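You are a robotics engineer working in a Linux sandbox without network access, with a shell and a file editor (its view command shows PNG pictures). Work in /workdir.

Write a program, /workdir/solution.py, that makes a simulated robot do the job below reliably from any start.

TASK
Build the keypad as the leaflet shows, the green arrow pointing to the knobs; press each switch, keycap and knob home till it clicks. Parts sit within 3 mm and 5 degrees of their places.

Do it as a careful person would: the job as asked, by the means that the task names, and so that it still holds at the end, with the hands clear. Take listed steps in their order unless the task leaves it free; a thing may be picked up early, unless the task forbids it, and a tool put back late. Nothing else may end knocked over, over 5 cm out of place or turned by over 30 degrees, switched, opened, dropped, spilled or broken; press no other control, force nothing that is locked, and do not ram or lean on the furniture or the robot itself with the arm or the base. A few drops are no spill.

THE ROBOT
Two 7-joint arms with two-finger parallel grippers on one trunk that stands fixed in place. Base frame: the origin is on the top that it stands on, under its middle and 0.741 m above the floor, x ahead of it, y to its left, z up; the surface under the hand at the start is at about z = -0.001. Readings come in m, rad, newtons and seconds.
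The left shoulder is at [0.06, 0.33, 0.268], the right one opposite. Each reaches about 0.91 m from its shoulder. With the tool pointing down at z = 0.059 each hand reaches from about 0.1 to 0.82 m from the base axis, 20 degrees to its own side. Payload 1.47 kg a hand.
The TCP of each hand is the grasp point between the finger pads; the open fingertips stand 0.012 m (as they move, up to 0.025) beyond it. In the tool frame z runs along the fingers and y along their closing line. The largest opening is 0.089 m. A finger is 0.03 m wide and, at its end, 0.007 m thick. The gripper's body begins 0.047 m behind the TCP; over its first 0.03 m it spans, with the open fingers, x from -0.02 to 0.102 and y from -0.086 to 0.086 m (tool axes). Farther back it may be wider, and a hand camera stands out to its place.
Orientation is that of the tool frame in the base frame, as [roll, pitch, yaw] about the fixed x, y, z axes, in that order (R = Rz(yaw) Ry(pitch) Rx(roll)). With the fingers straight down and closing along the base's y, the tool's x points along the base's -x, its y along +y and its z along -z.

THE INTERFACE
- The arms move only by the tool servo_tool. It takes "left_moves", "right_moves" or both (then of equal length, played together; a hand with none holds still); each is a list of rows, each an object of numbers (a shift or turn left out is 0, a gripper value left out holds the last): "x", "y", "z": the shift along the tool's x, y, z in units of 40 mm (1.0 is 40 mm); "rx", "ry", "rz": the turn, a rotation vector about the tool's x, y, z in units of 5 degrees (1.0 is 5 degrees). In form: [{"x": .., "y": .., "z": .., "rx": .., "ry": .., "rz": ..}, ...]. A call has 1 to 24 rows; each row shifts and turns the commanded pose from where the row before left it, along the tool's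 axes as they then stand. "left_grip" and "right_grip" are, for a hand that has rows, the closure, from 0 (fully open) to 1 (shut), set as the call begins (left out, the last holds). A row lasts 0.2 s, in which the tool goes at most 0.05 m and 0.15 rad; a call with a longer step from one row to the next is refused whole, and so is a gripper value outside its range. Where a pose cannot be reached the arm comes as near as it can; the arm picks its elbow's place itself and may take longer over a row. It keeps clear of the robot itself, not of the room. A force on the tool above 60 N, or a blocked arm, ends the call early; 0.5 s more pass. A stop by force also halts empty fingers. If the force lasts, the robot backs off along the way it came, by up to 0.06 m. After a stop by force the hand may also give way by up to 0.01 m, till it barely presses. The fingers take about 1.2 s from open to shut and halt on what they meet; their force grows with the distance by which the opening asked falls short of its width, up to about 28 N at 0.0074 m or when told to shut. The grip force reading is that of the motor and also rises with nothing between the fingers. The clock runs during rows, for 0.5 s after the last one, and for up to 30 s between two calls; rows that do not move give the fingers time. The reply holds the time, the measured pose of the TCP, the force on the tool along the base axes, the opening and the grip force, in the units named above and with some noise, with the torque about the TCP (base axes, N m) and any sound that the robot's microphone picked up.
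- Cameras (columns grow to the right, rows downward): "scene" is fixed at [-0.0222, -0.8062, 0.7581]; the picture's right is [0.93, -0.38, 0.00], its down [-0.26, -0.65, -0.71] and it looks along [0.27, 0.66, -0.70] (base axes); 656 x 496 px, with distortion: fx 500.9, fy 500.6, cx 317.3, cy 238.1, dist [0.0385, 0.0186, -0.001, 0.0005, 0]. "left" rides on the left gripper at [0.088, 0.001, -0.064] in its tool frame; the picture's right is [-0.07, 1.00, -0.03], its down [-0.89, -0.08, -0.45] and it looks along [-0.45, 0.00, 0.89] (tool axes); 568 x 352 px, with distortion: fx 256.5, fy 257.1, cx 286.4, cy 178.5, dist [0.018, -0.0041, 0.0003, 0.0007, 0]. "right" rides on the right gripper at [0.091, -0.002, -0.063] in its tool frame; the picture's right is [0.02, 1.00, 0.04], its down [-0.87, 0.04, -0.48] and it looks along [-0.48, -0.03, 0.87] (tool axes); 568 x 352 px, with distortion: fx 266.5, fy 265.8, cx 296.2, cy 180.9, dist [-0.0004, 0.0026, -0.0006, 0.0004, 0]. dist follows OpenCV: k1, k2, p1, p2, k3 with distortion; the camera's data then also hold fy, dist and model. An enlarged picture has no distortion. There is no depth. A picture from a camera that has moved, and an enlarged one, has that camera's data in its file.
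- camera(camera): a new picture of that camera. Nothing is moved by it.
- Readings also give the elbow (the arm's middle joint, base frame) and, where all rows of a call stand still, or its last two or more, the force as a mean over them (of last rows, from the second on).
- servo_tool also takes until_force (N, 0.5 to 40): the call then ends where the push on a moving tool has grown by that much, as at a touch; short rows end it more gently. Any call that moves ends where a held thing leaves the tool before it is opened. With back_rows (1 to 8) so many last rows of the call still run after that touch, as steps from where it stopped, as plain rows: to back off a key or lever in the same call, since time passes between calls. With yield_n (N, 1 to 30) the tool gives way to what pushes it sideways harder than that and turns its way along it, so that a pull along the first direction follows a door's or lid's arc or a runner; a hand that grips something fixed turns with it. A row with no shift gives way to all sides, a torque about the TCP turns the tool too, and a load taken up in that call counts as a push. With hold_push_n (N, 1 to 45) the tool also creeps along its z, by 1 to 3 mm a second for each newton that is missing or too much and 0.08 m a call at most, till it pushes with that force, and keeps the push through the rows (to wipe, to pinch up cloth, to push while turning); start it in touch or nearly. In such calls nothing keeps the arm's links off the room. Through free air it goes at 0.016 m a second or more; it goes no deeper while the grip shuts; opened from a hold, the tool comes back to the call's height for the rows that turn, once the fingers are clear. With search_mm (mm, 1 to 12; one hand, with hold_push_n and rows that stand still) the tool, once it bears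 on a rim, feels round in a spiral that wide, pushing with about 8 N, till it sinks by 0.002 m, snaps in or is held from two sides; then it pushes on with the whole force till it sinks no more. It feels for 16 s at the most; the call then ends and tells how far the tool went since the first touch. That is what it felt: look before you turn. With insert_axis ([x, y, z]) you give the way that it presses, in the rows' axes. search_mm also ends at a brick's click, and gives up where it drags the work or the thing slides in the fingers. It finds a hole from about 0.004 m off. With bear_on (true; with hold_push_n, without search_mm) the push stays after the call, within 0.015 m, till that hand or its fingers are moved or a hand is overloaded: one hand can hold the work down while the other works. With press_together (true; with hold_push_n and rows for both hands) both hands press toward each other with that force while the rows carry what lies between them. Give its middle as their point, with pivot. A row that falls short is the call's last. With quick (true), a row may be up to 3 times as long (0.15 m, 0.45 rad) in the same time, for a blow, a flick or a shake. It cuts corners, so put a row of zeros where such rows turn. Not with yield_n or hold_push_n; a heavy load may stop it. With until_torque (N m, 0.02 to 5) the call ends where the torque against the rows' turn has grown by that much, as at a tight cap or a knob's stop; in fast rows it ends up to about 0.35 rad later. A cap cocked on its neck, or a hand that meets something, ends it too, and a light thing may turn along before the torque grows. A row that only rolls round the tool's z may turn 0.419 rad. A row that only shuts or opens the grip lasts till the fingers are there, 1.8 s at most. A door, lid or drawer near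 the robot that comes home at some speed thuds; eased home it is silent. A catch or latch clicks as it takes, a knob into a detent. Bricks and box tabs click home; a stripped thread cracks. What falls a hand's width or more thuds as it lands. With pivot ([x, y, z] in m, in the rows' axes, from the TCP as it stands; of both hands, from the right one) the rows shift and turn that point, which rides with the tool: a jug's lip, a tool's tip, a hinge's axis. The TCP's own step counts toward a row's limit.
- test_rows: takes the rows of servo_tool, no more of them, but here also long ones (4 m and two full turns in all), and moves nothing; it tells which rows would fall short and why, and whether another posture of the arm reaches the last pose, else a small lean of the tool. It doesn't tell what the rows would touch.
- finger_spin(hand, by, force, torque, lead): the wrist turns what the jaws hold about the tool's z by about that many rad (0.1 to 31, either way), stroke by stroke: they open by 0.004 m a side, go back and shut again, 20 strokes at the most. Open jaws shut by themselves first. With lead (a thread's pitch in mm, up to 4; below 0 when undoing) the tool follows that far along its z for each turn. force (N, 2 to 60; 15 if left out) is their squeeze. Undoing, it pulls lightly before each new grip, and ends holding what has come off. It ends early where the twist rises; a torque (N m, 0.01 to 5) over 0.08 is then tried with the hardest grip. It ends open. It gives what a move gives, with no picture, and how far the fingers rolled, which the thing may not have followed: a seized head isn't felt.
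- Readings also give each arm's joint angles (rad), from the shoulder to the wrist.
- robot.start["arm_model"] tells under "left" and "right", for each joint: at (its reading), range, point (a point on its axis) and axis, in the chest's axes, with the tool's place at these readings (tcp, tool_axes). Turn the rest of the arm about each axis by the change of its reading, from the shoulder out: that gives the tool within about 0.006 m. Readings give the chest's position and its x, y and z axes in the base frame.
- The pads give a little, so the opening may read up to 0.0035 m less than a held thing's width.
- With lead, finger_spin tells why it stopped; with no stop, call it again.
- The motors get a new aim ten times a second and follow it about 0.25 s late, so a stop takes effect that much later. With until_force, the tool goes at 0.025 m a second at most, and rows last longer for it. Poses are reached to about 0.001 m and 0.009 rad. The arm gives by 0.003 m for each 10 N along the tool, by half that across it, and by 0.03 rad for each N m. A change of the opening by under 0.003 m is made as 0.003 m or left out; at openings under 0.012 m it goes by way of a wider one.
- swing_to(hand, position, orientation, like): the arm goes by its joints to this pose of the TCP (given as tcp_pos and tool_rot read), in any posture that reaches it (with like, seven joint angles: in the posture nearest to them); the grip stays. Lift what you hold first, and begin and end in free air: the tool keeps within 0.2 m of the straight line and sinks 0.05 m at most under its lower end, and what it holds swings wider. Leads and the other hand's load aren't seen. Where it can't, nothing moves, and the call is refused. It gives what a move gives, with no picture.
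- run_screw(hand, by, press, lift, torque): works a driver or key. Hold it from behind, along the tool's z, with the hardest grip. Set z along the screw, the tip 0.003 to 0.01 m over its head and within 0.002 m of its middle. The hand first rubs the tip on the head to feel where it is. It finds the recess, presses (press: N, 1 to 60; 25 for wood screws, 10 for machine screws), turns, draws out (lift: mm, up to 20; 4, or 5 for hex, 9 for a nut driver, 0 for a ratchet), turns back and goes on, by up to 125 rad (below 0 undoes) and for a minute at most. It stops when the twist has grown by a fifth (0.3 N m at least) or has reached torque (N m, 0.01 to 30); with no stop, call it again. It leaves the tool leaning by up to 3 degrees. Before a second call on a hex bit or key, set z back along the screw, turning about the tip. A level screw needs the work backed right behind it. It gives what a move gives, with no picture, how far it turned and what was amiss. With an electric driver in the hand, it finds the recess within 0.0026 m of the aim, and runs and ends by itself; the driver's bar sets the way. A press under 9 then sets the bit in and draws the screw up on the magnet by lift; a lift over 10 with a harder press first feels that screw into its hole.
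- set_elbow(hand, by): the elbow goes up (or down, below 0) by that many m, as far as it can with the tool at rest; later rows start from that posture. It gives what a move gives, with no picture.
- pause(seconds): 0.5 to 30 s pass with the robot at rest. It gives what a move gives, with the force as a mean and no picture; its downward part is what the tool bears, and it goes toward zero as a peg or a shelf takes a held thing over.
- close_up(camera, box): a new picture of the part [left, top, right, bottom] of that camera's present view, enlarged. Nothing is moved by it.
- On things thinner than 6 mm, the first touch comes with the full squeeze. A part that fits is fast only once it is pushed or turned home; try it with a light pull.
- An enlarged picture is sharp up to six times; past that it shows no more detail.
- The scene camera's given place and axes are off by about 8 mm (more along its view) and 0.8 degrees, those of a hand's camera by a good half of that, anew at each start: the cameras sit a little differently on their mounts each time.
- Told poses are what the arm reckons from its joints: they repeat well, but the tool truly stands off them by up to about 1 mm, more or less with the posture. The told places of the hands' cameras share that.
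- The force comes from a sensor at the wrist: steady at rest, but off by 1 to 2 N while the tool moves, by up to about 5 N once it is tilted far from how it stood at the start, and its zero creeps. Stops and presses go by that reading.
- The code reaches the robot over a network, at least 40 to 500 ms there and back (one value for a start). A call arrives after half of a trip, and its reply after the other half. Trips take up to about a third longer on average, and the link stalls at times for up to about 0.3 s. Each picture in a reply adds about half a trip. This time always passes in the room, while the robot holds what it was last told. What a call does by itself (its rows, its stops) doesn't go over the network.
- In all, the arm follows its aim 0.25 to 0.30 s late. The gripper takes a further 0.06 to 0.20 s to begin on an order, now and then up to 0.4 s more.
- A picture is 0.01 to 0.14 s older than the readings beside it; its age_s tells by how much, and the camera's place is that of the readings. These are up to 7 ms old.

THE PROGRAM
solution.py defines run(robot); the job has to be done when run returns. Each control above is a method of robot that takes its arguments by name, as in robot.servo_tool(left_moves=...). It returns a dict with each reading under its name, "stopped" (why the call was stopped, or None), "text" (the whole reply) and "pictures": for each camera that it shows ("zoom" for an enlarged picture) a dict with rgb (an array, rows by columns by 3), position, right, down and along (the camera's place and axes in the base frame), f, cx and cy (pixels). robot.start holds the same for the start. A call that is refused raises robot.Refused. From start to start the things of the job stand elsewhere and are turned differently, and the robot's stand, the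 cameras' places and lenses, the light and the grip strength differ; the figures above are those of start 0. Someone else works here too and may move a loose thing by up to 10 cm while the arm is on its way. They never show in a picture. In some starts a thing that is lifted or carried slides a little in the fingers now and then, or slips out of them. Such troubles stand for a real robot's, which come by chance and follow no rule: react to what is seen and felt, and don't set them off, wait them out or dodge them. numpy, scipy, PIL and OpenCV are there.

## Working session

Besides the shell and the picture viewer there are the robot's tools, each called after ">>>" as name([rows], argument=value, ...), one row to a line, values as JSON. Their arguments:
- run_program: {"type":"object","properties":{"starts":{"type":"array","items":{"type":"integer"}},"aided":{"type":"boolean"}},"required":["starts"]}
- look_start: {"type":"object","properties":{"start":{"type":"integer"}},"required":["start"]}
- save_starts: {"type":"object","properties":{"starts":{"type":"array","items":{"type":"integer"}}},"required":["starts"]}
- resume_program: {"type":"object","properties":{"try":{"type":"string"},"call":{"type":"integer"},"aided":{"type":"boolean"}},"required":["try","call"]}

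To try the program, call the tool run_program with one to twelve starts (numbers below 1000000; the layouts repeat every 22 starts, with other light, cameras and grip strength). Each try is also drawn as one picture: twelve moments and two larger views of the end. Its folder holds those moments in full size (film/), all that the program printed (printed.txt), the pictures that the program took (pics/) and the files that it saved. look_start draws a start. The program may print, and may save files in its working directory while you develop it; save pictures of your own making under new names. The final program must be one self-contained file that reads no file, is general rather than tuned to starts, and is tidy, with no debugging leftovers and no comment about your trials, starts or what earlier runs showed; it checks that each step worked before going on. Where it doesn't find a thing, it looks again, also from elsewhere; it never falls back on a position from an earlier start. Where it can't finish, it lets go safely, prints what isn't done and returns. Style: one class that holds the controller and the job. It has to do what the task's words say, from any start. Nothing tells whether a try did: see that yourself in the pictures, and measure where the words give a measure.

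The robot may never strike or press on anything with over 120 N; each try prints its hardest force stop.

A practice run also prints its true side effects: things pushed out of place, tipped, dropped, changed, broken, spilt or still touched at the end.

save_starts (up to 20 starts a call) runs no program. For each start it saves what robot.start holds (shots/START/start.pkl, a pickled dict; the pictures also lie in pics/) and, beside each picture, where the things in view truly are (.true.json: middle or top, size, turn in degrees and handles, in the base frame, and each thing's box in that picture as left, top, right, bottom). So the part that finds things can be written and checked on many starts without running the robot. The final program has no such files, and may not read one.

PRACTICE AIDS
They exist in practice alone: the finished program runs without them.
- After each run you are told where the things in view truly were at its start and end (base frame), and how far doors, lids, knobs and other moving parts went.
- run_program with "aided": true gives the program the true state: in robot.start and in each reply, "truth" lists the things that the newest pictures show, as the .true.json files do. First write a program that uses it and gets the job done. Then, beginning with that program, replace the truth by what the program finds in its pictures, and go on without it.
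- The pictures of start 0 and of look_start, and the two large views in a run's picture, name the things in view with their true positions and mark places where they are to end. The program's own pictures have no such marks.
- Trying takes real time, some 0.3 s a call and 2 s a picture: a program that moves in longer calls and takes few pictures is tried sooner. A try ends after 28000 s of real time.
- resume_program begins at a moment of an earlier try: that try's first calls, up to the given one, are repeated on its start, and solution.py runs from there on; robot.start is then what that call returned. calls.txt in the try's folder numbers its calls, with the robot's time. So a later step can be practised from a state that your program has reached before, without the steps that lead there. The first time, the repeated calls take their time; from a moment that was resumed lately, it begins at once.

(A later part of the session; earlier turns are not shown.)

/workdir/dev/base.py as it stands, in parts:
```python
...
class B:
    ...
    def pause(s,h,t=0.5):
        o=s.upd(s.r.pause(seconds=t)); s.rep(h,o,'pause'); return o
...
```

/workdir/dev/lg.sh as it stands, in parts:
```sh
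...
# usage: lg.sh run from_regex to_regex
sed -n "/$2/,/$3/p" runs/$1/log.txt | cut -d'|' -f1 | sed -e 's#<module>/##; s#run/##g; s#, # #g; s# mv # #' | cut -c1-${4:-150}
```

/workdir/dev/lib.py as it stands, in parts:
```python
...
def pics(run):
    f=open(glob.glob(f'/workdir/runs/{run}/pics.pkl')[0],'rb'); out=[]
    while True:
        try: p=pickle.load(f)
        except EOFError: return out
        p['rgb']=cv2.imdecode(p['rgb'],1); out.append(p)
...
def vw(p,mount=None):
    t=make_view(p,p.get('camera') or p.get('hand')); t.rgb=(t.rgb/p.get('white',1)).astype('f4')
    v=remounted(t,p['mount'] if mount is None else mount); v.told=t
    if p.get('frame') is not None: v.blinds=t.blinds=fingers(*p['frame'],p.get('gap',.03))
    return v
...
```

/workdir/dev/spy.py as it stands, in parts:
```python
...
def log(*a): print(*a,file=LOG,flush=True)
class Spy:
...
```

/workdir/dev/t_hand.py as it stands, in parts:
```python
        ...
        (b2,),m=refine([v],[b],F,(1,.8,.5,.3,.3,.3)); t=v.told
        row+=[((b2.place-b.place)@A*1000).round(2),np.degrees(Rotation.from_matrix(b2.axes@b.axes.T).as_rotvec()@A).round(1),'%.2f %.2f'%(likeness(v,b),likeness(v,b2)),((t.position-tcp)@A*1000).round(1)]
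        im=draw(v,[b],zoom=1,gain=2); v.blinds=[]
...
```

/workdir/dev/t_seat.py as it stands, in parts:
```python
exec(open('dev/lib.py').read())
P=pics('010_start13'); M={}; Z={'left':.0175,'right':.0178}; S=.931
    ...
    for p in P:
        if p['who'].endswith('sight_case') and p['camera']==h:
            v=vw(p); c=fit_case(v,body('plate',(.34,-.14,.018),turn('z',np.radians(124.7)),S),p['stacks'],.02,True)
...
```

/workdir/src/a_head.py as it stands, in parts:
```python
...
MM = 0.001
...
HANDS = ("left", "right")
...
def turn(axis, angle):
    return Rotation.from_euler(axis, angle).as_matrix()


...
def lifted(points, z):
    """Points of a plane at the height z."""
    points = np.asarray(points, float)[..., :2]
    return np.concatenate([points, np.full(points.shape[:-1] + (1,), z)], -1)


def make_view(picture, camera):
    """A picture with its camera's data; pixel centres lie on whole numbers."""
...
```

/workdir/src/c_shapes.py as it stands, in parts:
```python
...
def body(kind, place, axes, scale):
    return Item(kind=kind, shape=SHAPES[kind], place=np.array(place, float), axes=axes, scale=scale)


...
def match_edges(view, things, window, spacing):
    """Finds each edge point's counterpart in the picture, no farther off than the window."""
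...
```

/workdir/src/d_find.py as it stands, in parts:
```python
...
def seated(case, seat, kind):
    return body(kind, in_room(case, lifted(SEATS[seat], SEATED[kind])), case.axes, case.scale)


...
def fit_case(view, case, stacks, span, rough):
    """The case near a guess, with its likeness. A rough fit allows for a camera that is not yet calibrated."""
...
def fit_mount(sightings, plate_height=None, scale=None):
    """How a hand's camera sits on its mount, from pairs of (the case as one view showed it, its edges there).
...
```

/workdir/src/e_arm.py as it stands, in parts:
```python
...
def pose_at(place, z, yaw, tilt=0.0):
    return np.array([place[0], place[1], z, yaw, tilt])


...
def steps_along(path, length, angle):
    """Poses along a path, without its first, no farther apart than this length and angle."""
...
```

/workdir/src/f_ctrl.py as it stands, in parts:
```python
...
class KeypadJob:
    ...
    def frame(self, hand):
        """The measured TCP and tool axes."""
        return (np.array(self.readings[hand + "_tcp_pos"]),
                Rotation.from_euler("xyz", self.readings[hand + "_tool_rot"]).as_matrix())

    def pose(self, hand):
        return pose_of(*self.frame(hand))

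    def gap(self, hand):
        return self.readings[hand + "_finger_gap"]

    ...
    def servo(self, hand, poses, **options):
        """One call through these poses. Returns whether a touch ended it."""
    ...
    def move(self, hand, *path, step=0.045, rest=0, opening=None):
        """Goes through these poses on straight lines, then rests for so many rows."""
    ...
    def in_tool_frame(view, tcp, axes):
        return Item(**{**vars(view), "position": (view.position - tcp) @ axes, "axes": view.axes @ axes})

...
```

```bash
cd /workdir && cat > dev/cap.py <<'EOF'
def run(robot):
    r=Spy(robot); j=r.job=KeypadJob.__new__(KeypadJob); j.robot=r; j.readings=dict(robot.start); j.clicks=0
    j.readings.update(robot.pause(seconds=.5)); j.aim={h:j.frame(h) for h in HANDS}
    t=j.readings['clock']
    h,g,top=('left',(321.74,-149.11,19.36,-55.4),30) if t<400 else ('right',(337.68,-174.26,24.6,-55.7),32) if t<800 else KNOB
    g=pose_at(np.array(g[:2])*MM,g[2]*MM,np.radians(g[3])); hv=pose_at(g,top*MM,g[3])
    A=turn('z',g[3]); rel=lambda:((j.pose(h)-g)[:3]@A*1000).round(1).tolist()
    def sync(): j.aim[h]=j.frame(h)
    for ax in(0,1):
        for o in(0,.8,1.5,2.2,-.8,-1.5,-2.2):
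            d=np.r_[A[:,ax]*o*MM,0,0]
            j.servo(h,[np.r_[j.pose(h)[:2],hv[2:]],hv+d]); sync(); a=rel()
            s=np.r_[j.pose(h)[:3],g[3:]]
            tch=j.servo(h,steps_along([s,np.r_[s[:2],g[2]-.001,g[3:]]],.001,1),until_force=3.); sync()
            log('EXP probe',ax,o,a,'->',rel(),tch,j.readings[h+'_force'],j.clicks)
    for o,kw in(((2.2,0),dict(search_mm=4,hold_push_n=20)),((0,0),dict(search_mm=3,hold_push_n=20)),((0,0),dict(hold_push_n=20)),((0,0),dict(hold_push_n=20,yield_n=2))):
        d=np.r_[A@lifted(o,0)*MM,0,0]
        j.move(h,np.r_[j.pose(h)[:2],hv[2:]],step=.002); sync(); log('EXP up',rel(),j.readings[h+'_force'],j.gap(h))
        j.servo(h,[hv+d]); sync(); a=rel(); t=j.readings['clock']
        try: rep=r.servo_tool(**{h+'_moves':[{}]*6},**kw)
        except robot.Refused as e: log('EXP refused',e); continue
        j.readings.update(rep); sync()
        log('EXP search',kw,a,'->',rel(),j.readings[h+'_force'],'dt %.1f'%(j.readings['clock']-t),rep['stopped'],[l for l in rep['text'].split('\n') if not l.startswith(('clock','left_','right_','chest'))])
        j.readings.update(r.servo_tool(**{h+'_moves':[{}]})); log('EXP rest',rel(),j.readings[h+'_force'])
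EOF
sed -n '925,958p' runs/010_start13/log.txt | cut -d'|' -f1 | sed -e 's#<module>/##; s#run/##g; s#, # #g; s# mv # #' | cut -c1-110
```

```text
713 lower r t 1011.4 [296.7 -115.6 41.2 -55.4 0.2] F [-0.1 0.0 -0.1] gap 0.0204 
714 lower r t 1012.6 [296.8 -115.8 39.1 -55.5 -0.4] F [-0.2 -0.7 -0.1] gap 0.0204 
715 run r t 1014.0 [296.5 -115.5 39.1 -55.4 -0.5] F [-0.5 -0.4 0.1] gap 0.0204 
716 pic _run_code/run 
INHAND [ 0.61 -0.23 -0.38] [ 0. -0. -0.] like 0.80 0.99
717 pic _run_code/run 
  # fit_case plate [342.35 -145.32 17.8] yaw 124.5 like 0.54 seen 11
GOAL [ 296.84 -115.11   25.33]
718 lower r t 1016.7 [296.8 -114.8 39.3 -55.3 0.3] F [-0.7 -0.5 -0.2] gap 0.0204 
719 lower r t 1017.9 [296.7 -115.3 37.6 -55.4 0.2] F [-0.4 -0.3 0.2] gap 0.0204 
720 lower r t 1019.1 [296.5 -115.1 36.6 -55.1 -0.0] F [-0.5 -0.1 0.1] gap 0.0204 
721 lower r t 1020.4 [296.8 -115.4 35.5 -55.1 0.0] F [-0.8 -0.1 -0.1] gap 0.0204 
722 lower r t 1021.6 [297.8 -115.6 34.6 -55.1 0.0] F [-0.4 -0.3 0.1] gap 0.0204 
723 lower r t 1022.8 [296.8 -114.1 33.4 -55.1 0.0] F [0.0 -0.2 0.1] gap 0.0204 
724 lower r t 1023.9 [296.7 -115.0 32.7 -55.6 -0.1] F [-0.7 1.2 0.9] gap 0.0204 
725 lower r t 1025.2 [296.8 -115.1 32.7 -55.6 -0.1] F [-0.8 2.4 2.2] gap 0.0204 
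726 lower r t 1026.4 [296.2 -114.5 31.9 -55.0 -0.3] F [-2.3 2.0 3.5] gap 0.0204 
727 lower r t 1027.6 [296.2 -114.5 31.8 -55.0 -0.4] F [-4.0 3.0 5.5] gap 0.0204 
728 lower r t 1028.8 [296.2 -114.3 31.6 -55.3 -0.2] F [-7.2 4.8 7.5] gap 0.0204 
729 lower r t 1030.0 [296.1 -114.2 31.4 -55.2 -0.2] F [-7.8 4.2 9.9] gap 0.0204 
730 lower r t 1031.2 [296.7 -114.3 31.1 -55.2 -0.3] F [-9.8 5.1 12.0] gap 0.0204 
731 lower r t 1032.6 [297.9 -117.8 25.3 -55.3 0.5] F [-0.9 3.6 -1.0] gap 0.0204 
732 lower r t 1033.8 [297.8 -117.6 24.4 -55.4 0.4] F [-0.6 -3.0 0.6] gap 0.0204 
733 lower r t 1035.2 [297.8 -116.2 24.2 -55.5 0.7] F [-0.2 -6.2 4.2] gap 0.0204 
734 lower r t 1036.4 [298.0 -115.4 24.2 -55.3 0.1] F [1.8 -6.9 6.1] gap 0.0204 
735 lower r t 1037.6 [298.0 -115.4 24.1 -55.5 0.2] F [0.7 -9.7 10.2] gap 0.0204 
736 lower r t 1038.8 [297.6 -113.0 24.0 -55.3 0.0] F [1.0 -5.4 7.8] gap 0.0204 
737 lower r t 1040.2 [297.5 -113.1 24.0 -55.3 -0.1] F [1.9 -3.6 10.5] gap 0.0204 
738 lower r t 1041.4 [297.5 -113.2 23.9 -55.2 -0.2] F [1.2 -0.5 11.3] gap 0.0204 
739 lower r t 1042.7 [297.5 -113.2 23.9 -55.1 -0.3] F [1.6 2.2 10.3] gap 0.0204 
740 lower r t 1043.9 [297.2 -112.9 24.1 -55.0 -0.5] F [1.2 5.9 10.7] gap 0.0204 
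741 lower r t 1045.2 [296.9 -113.7 23.1 -54.9 -0.2] F [1.1 8.2 11.9] gap 0.0204 heard: snap 
RESULT click 1 foot over plate 0.60
742 run r t 1046.4 [296.6 -113.9 23.1 -54.7 -0.0] F [1.9 0.3 -1.1] gap 0.0204 
```

```bash
cd /workdir && sed -i 's/KNOB$/("right",(296.84,-115.11,23.3,-55.4),38)/' dev/cap.py && cat src/*.py dev/spy.py dev/cap.py > solution.py && python -c "import ast;ast.parse(open('solution.py').read())"
```

```text
(no output)
```

>>> resume_program(try="010_start13", call=494, aided=true)

```text
start 13: the program ran to its end; ended at 795 s after 45 calls; force stops 0; side effects: pad cap green is still touched; picture: runs/014_start13/film.png
truly, at the start (base frame, m): keypad case middle [0.34, -0.14, 0.013], turned 125.0 degrees; key switch middle [0.489, 0.116, 0.003], turned -111.0 degrees; black keycap middle [0.304, -0.369, 0.002], turned 78.0 degrees; key switch middle [0.495, 0.221, 0.003], turned -116.0 degrees; green keycap middle [0.22, -0.504, 0.002], turned 57.0 degrees; key switch middle [0.163, 0.006, 0.003], turned 36.0 degrees; white keycap middle [0.112, -0.21, 0.002], turned 47.0 degrees; key switch middle [0.186, -0.188, 0.003], turned 52.0 degrees; yellow keycap middle [0.263, -0.269, 0.002], turned 95.0 degrees; key switch middle [0.409, 0.264, 0.003], turned 73.0 degrees; purple keycap middle [0.432, -0.447, 0.002], turned -77.0 degrees; key switch middle [0.447, 0.08, 0.003], turned 52.0 degrees; blue keycap middle [0.365, -0.284, 0.002], turned 94.0 degrees; key switch middle [0.186, 0.059, 0.003], turned 174.0 degrees; red keycap middle [0.367, -0.324, 0.002], turned 151.0 degrees; brass knob middle [0.297, -0.288, 0.003], turned -91.0 degrees
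truly, at the end (base frame, m): keypad case middle [0.343, -0.146, 0.013], turned 125.0 degrees; key switch middle [0.38, -0.16, 0.02], turned -145.0 degrees; black keycap middle [0.376, -0.179, 0.024], turned 125.0 degrees; key switch middle [0.394, -0.18, 0.02], turned -144.0 degrees; green keycap middle [0.338, -0.175, 0.03], turned 34.0 degrees; key switch middle [0.338, -0.175, 0.02], turned 35.0 degrees; white keycap middle [0.112, -0.21, 0.002], turned 47.0 degrees; key switch middle [0.352, -0.118, 0.023], turned 13.0 degrees; yellow keycap middle [0.263, -0.269, 0.002], turned 95.0 degrees; key switch middle [0.324, -0.156, 0.02], turned 35.0 degrees; purple keycap middle [0.432, -0.447, 0.002], turned -77.0 degrees; key switch middle [0.366, -0.141, 0.02], turned 125.0 degrees; blue keycap middle [0.365, -0.284, 0.002], turned 94.0 degrees; key switch middle [0.352, -0.195, 0.02], turned 36.0 degrees; red keycap middle [0.367, -0.324, 0.002], turned 151.0 degrees; brass knob middle [0.297, -0.288, 0.003], turned -91.0 degrees
```

```bash
cd /workdir; grep EXP runs/014_start13/log.txt | cut -c1-620
```

```text
EXP probe 0 0 [0.5, 0.5, 6.9] -> [-0.5, 0.1, 2.8] True [-0.3, -0.2, -0.1] 0
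EXP probe 0 0.8 [1.2, -0.0, 7.3] -> [1.3, 0.0, 1.2] True [-0.4, -0.2, 0.5] 0
EXP probe 0 1.5 [1.4, 0.2, 7.5] -> [1.3, 0.4, 0.8] True [-0.2, 0.5, 1.5] 0
EXP probe 0 2.2 [2.6, -1.1, 7.5] -> [2.6, -0.3, 1.1] True [0.3, 0.0, 0.3] 0
EXP probe 0 -0.8 [-1.1, -0.4, 7.4] -> [-0.9, -0.2, 3.2] True [-0.3, -0.2, 0.4] 0
EXP probe 0 -1.5 [-1.0, -0.1, 7.6] -> [-1.1, 0.3, 3.3] True [-0.1, -0.4, 0.2] 0
EXP probe 0 -2.2 [-2.6, -0.6, 7.3] -> [-2.4, -0.6, 2.9] True [-0.2, -0.4, 0.0] 0
EXP probe 1 0 [-0.0, -0.2, 6.9] -> [0.2, 0.3, 3.2] True [-0.1, -0.1, 0.4] 0
EXP probe 1 0.8 [-0.0, 0.2, 7.4] -> [-0.3, 0.7, 3.1] True [0.1, -0.6, 0.1] 0
EXP probe 1 1.5 [0.4, 1.4, 7.9] -> [0.3, 1.4, 3.3] True [0.1, -0.2, -0.2] 0
EXP probe 1 2.2 [-0.1, 2.4, 6.9] -> [-0.1, 2.4, 3.5] True [-0.3, -0.4, 0.1] 0
EXP probe 1 -0.8 [-0.1, -1.5, 6.9] -> [-0.0, -0.7, 3.1] True [-0.2, -0.6, 0.4] 0
EXP probe 1 -1.5 [-0.0, -1.7, 7.4] -> [-0.3, -1.1, 3.4] True [-0.5, -0.6, 0.3] 0
EXP probe 1 -2.2 [-0.0, -2.5, 7.3] -> [0.0, -2.4, 3.3] True [-0.3, -0.5, 0.0] 0
EXP up [0.1, -2.7, 7.8] [-0.2, -0.5, -0.1] 0.0168
EXP search {'search_mm': 4, 'hold_push_n': 20} [1.8, 0.2, 6.6] -> [2.3, -0.1, -0.1] [0.2, -0.4, 0.2] dt 3.0 stopped in row 6 (right hand): it sank and bears again, or is held from two sides; the commanded pose is now the measured one ["right joints allow a turn about the tool's z of: [1.571, -5.236]", 'the right tool went since the first touch: [-0.0001, -0.0002, -0.0009]', 'heard: snap', 'stopped in row 6 (right hand): it sank and bears again, or is held from two sides; the commanded pose is now the measured one']
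EXP rest [2.3, -0.1, -0.1] [0.1, -0.2, 0.0]
EXP up [2.5, -0.5, 4.3] [0.0, -0.8, -9.6] 0.0168
EXP search {'search_mm': 3, 'hold_push_n': 20} [0.1, -0.0, 7.3] -> [-3.1, -7.7, -0.3] [5.9, -8.8, 10.5] dt 10.4 None ["right joints allow a turn about the tool's z of: [1.571, -5.411]", 'the right tool went since the first touch: [-0.0097, -0.0024, 0.0]']
EXP rest [-3.1, -7.7, -0.3] [6.0, -8.6, 10.6]
EXP up [-7.0, -13.1, 0.0] [1.6, 0.3, -6.3] 0.0168
EXP search {'hold_push_n': 20} [0.5, -0.4, 6.0] -> [0.6, -0.0, -0.3] [-9.4, -7.7, 17.9] dt 2.2 None ["right joints allow a turn about the tool's z of: [1.571, -4.712]"]
EXP rest [0.6, -0.1, -0.4] [-9.9, -8.0, 18.3]
EXP up [0.6, -0.1, -0.3] [-0.1, -1.8, -4.1] 0.0168
EXP search {'hold_push_n': 20, 'yield_n': 2} [-0.4, -0.5, 5.2] -> [0.4, -0.3, -0.4] [-1.4, 0.2, 13.2] dt 2.2 None ["right joints allow a turn about the tool's z of: [1.571, -4.712]"]
EXP rest [0.4, -0.3, -0.4] [-1.7, 0.2, 13.0]
```

```bash
cd /workdir && cat > dev/t_lens.py <<'EOF'
exec(open('dev/lib.py').read())
P=pics('010_start13'); Z={'left':.0175,'right':.0178}; S=.931
for h in HANDS:
    L=[KeypadJob.in_tool_frame(make_view(p,h),*p['frame']) for p in P if p['camera']==h]
    d=np.array([np.r_[l.position-L[0].position,Rotation.from_matrix(l.axes@L[0].axes.T).as_rotvec()] for l in L])*1000
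    print(h,len(L),'std',d.std(0),'max',abs(d-d.mean(0)).max(0))
    for mode in(0,1):
        sg=[]
        for p in P:
            if p['who'].endswith('sight_case') and p['camera']==h:
                v=vw(p)
                if mode:
                    tcp,ax=p['frame']; v.position=v.told.position=tcp+ax@L[0].position; v.axes=v.told.axes=L[0].axes@ax.T
                c=fit_case(v,body('plate',(.34,-.14,.018),turn('z',np.radians(124.7)),S),p['stacks'],.02,True)
                sg.append((c,match_edges(v,[seated(c,k,'hole') for k in range(7)],.0007,.0015)))
        m,c,d=fit_mount(sg,Z[h]); print(mode,m*1000,c.place*1000,c.scale,d*1000)
    # same stop, two pictures
    pp=[p for p in P if p['camera']==h]
    d=np.array([np.r_[np.subtract(a['position'],b['position']),Rotation.from_matrix(make_view(a,h).axes@make_view(b,h).axes.T).as_rotvec()] for a,b in zip(pp,pp[1:]) if b['n']==a['n']+1])*1000
    print('pairs',len(d),d.std(0))
print([k for k in P[5]])
EOF
python dev/t_lens.py
```

```text
left 91 std [0.112 0.161 0.2   0.814 1.015 0.707] max [0.305 0.41  0.58  1.663 2.071 1.972]
0 [-0.558  3.973  2.333  6.106  3.714 -0.103] [ 340.09  -140.584   17.5  ] 0.9344610915105918 0.28043678695797625
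1 [-0.442  3.849  2.125  6.515  3.225 -1.136] [ 340.011 -140.752   17.5  ] 0.9354818429718098 0.27422215693497776
pairs 38 [0.032 0.032 0.028 0.048 0.047 0.05 ]
right 73 std [0.151 0.186 0.198 0.649 0.658 0.737] max [0.589 0.486 0.684 2.033 1.355 1.534]
0 [-3.169  0.663  4.318 -5.915 -3.949  0.558] [ 340.843 -140.178   17.801] 0.9262693714320885 0.20084712554870704
1 [-3.709  0.824  3.295 -6.391 -2.123 -2.42 ] [ 340.518 -140.148   17.801] 0.9323585444533523 0.4057735336261773
pairs 34 [0.017 0.017 0.038 0.054 0.044 0.036]
['position', 'right', 'down', 'along', 'f', 'cx', 'cy', 'age_s', 'rgb', 'n', 'camera', 'tag', 'who', 'truth', 'white', 'mount', 'table', 'scale', 'case', 'gap', 'held', 'frame', 'stacks']
```

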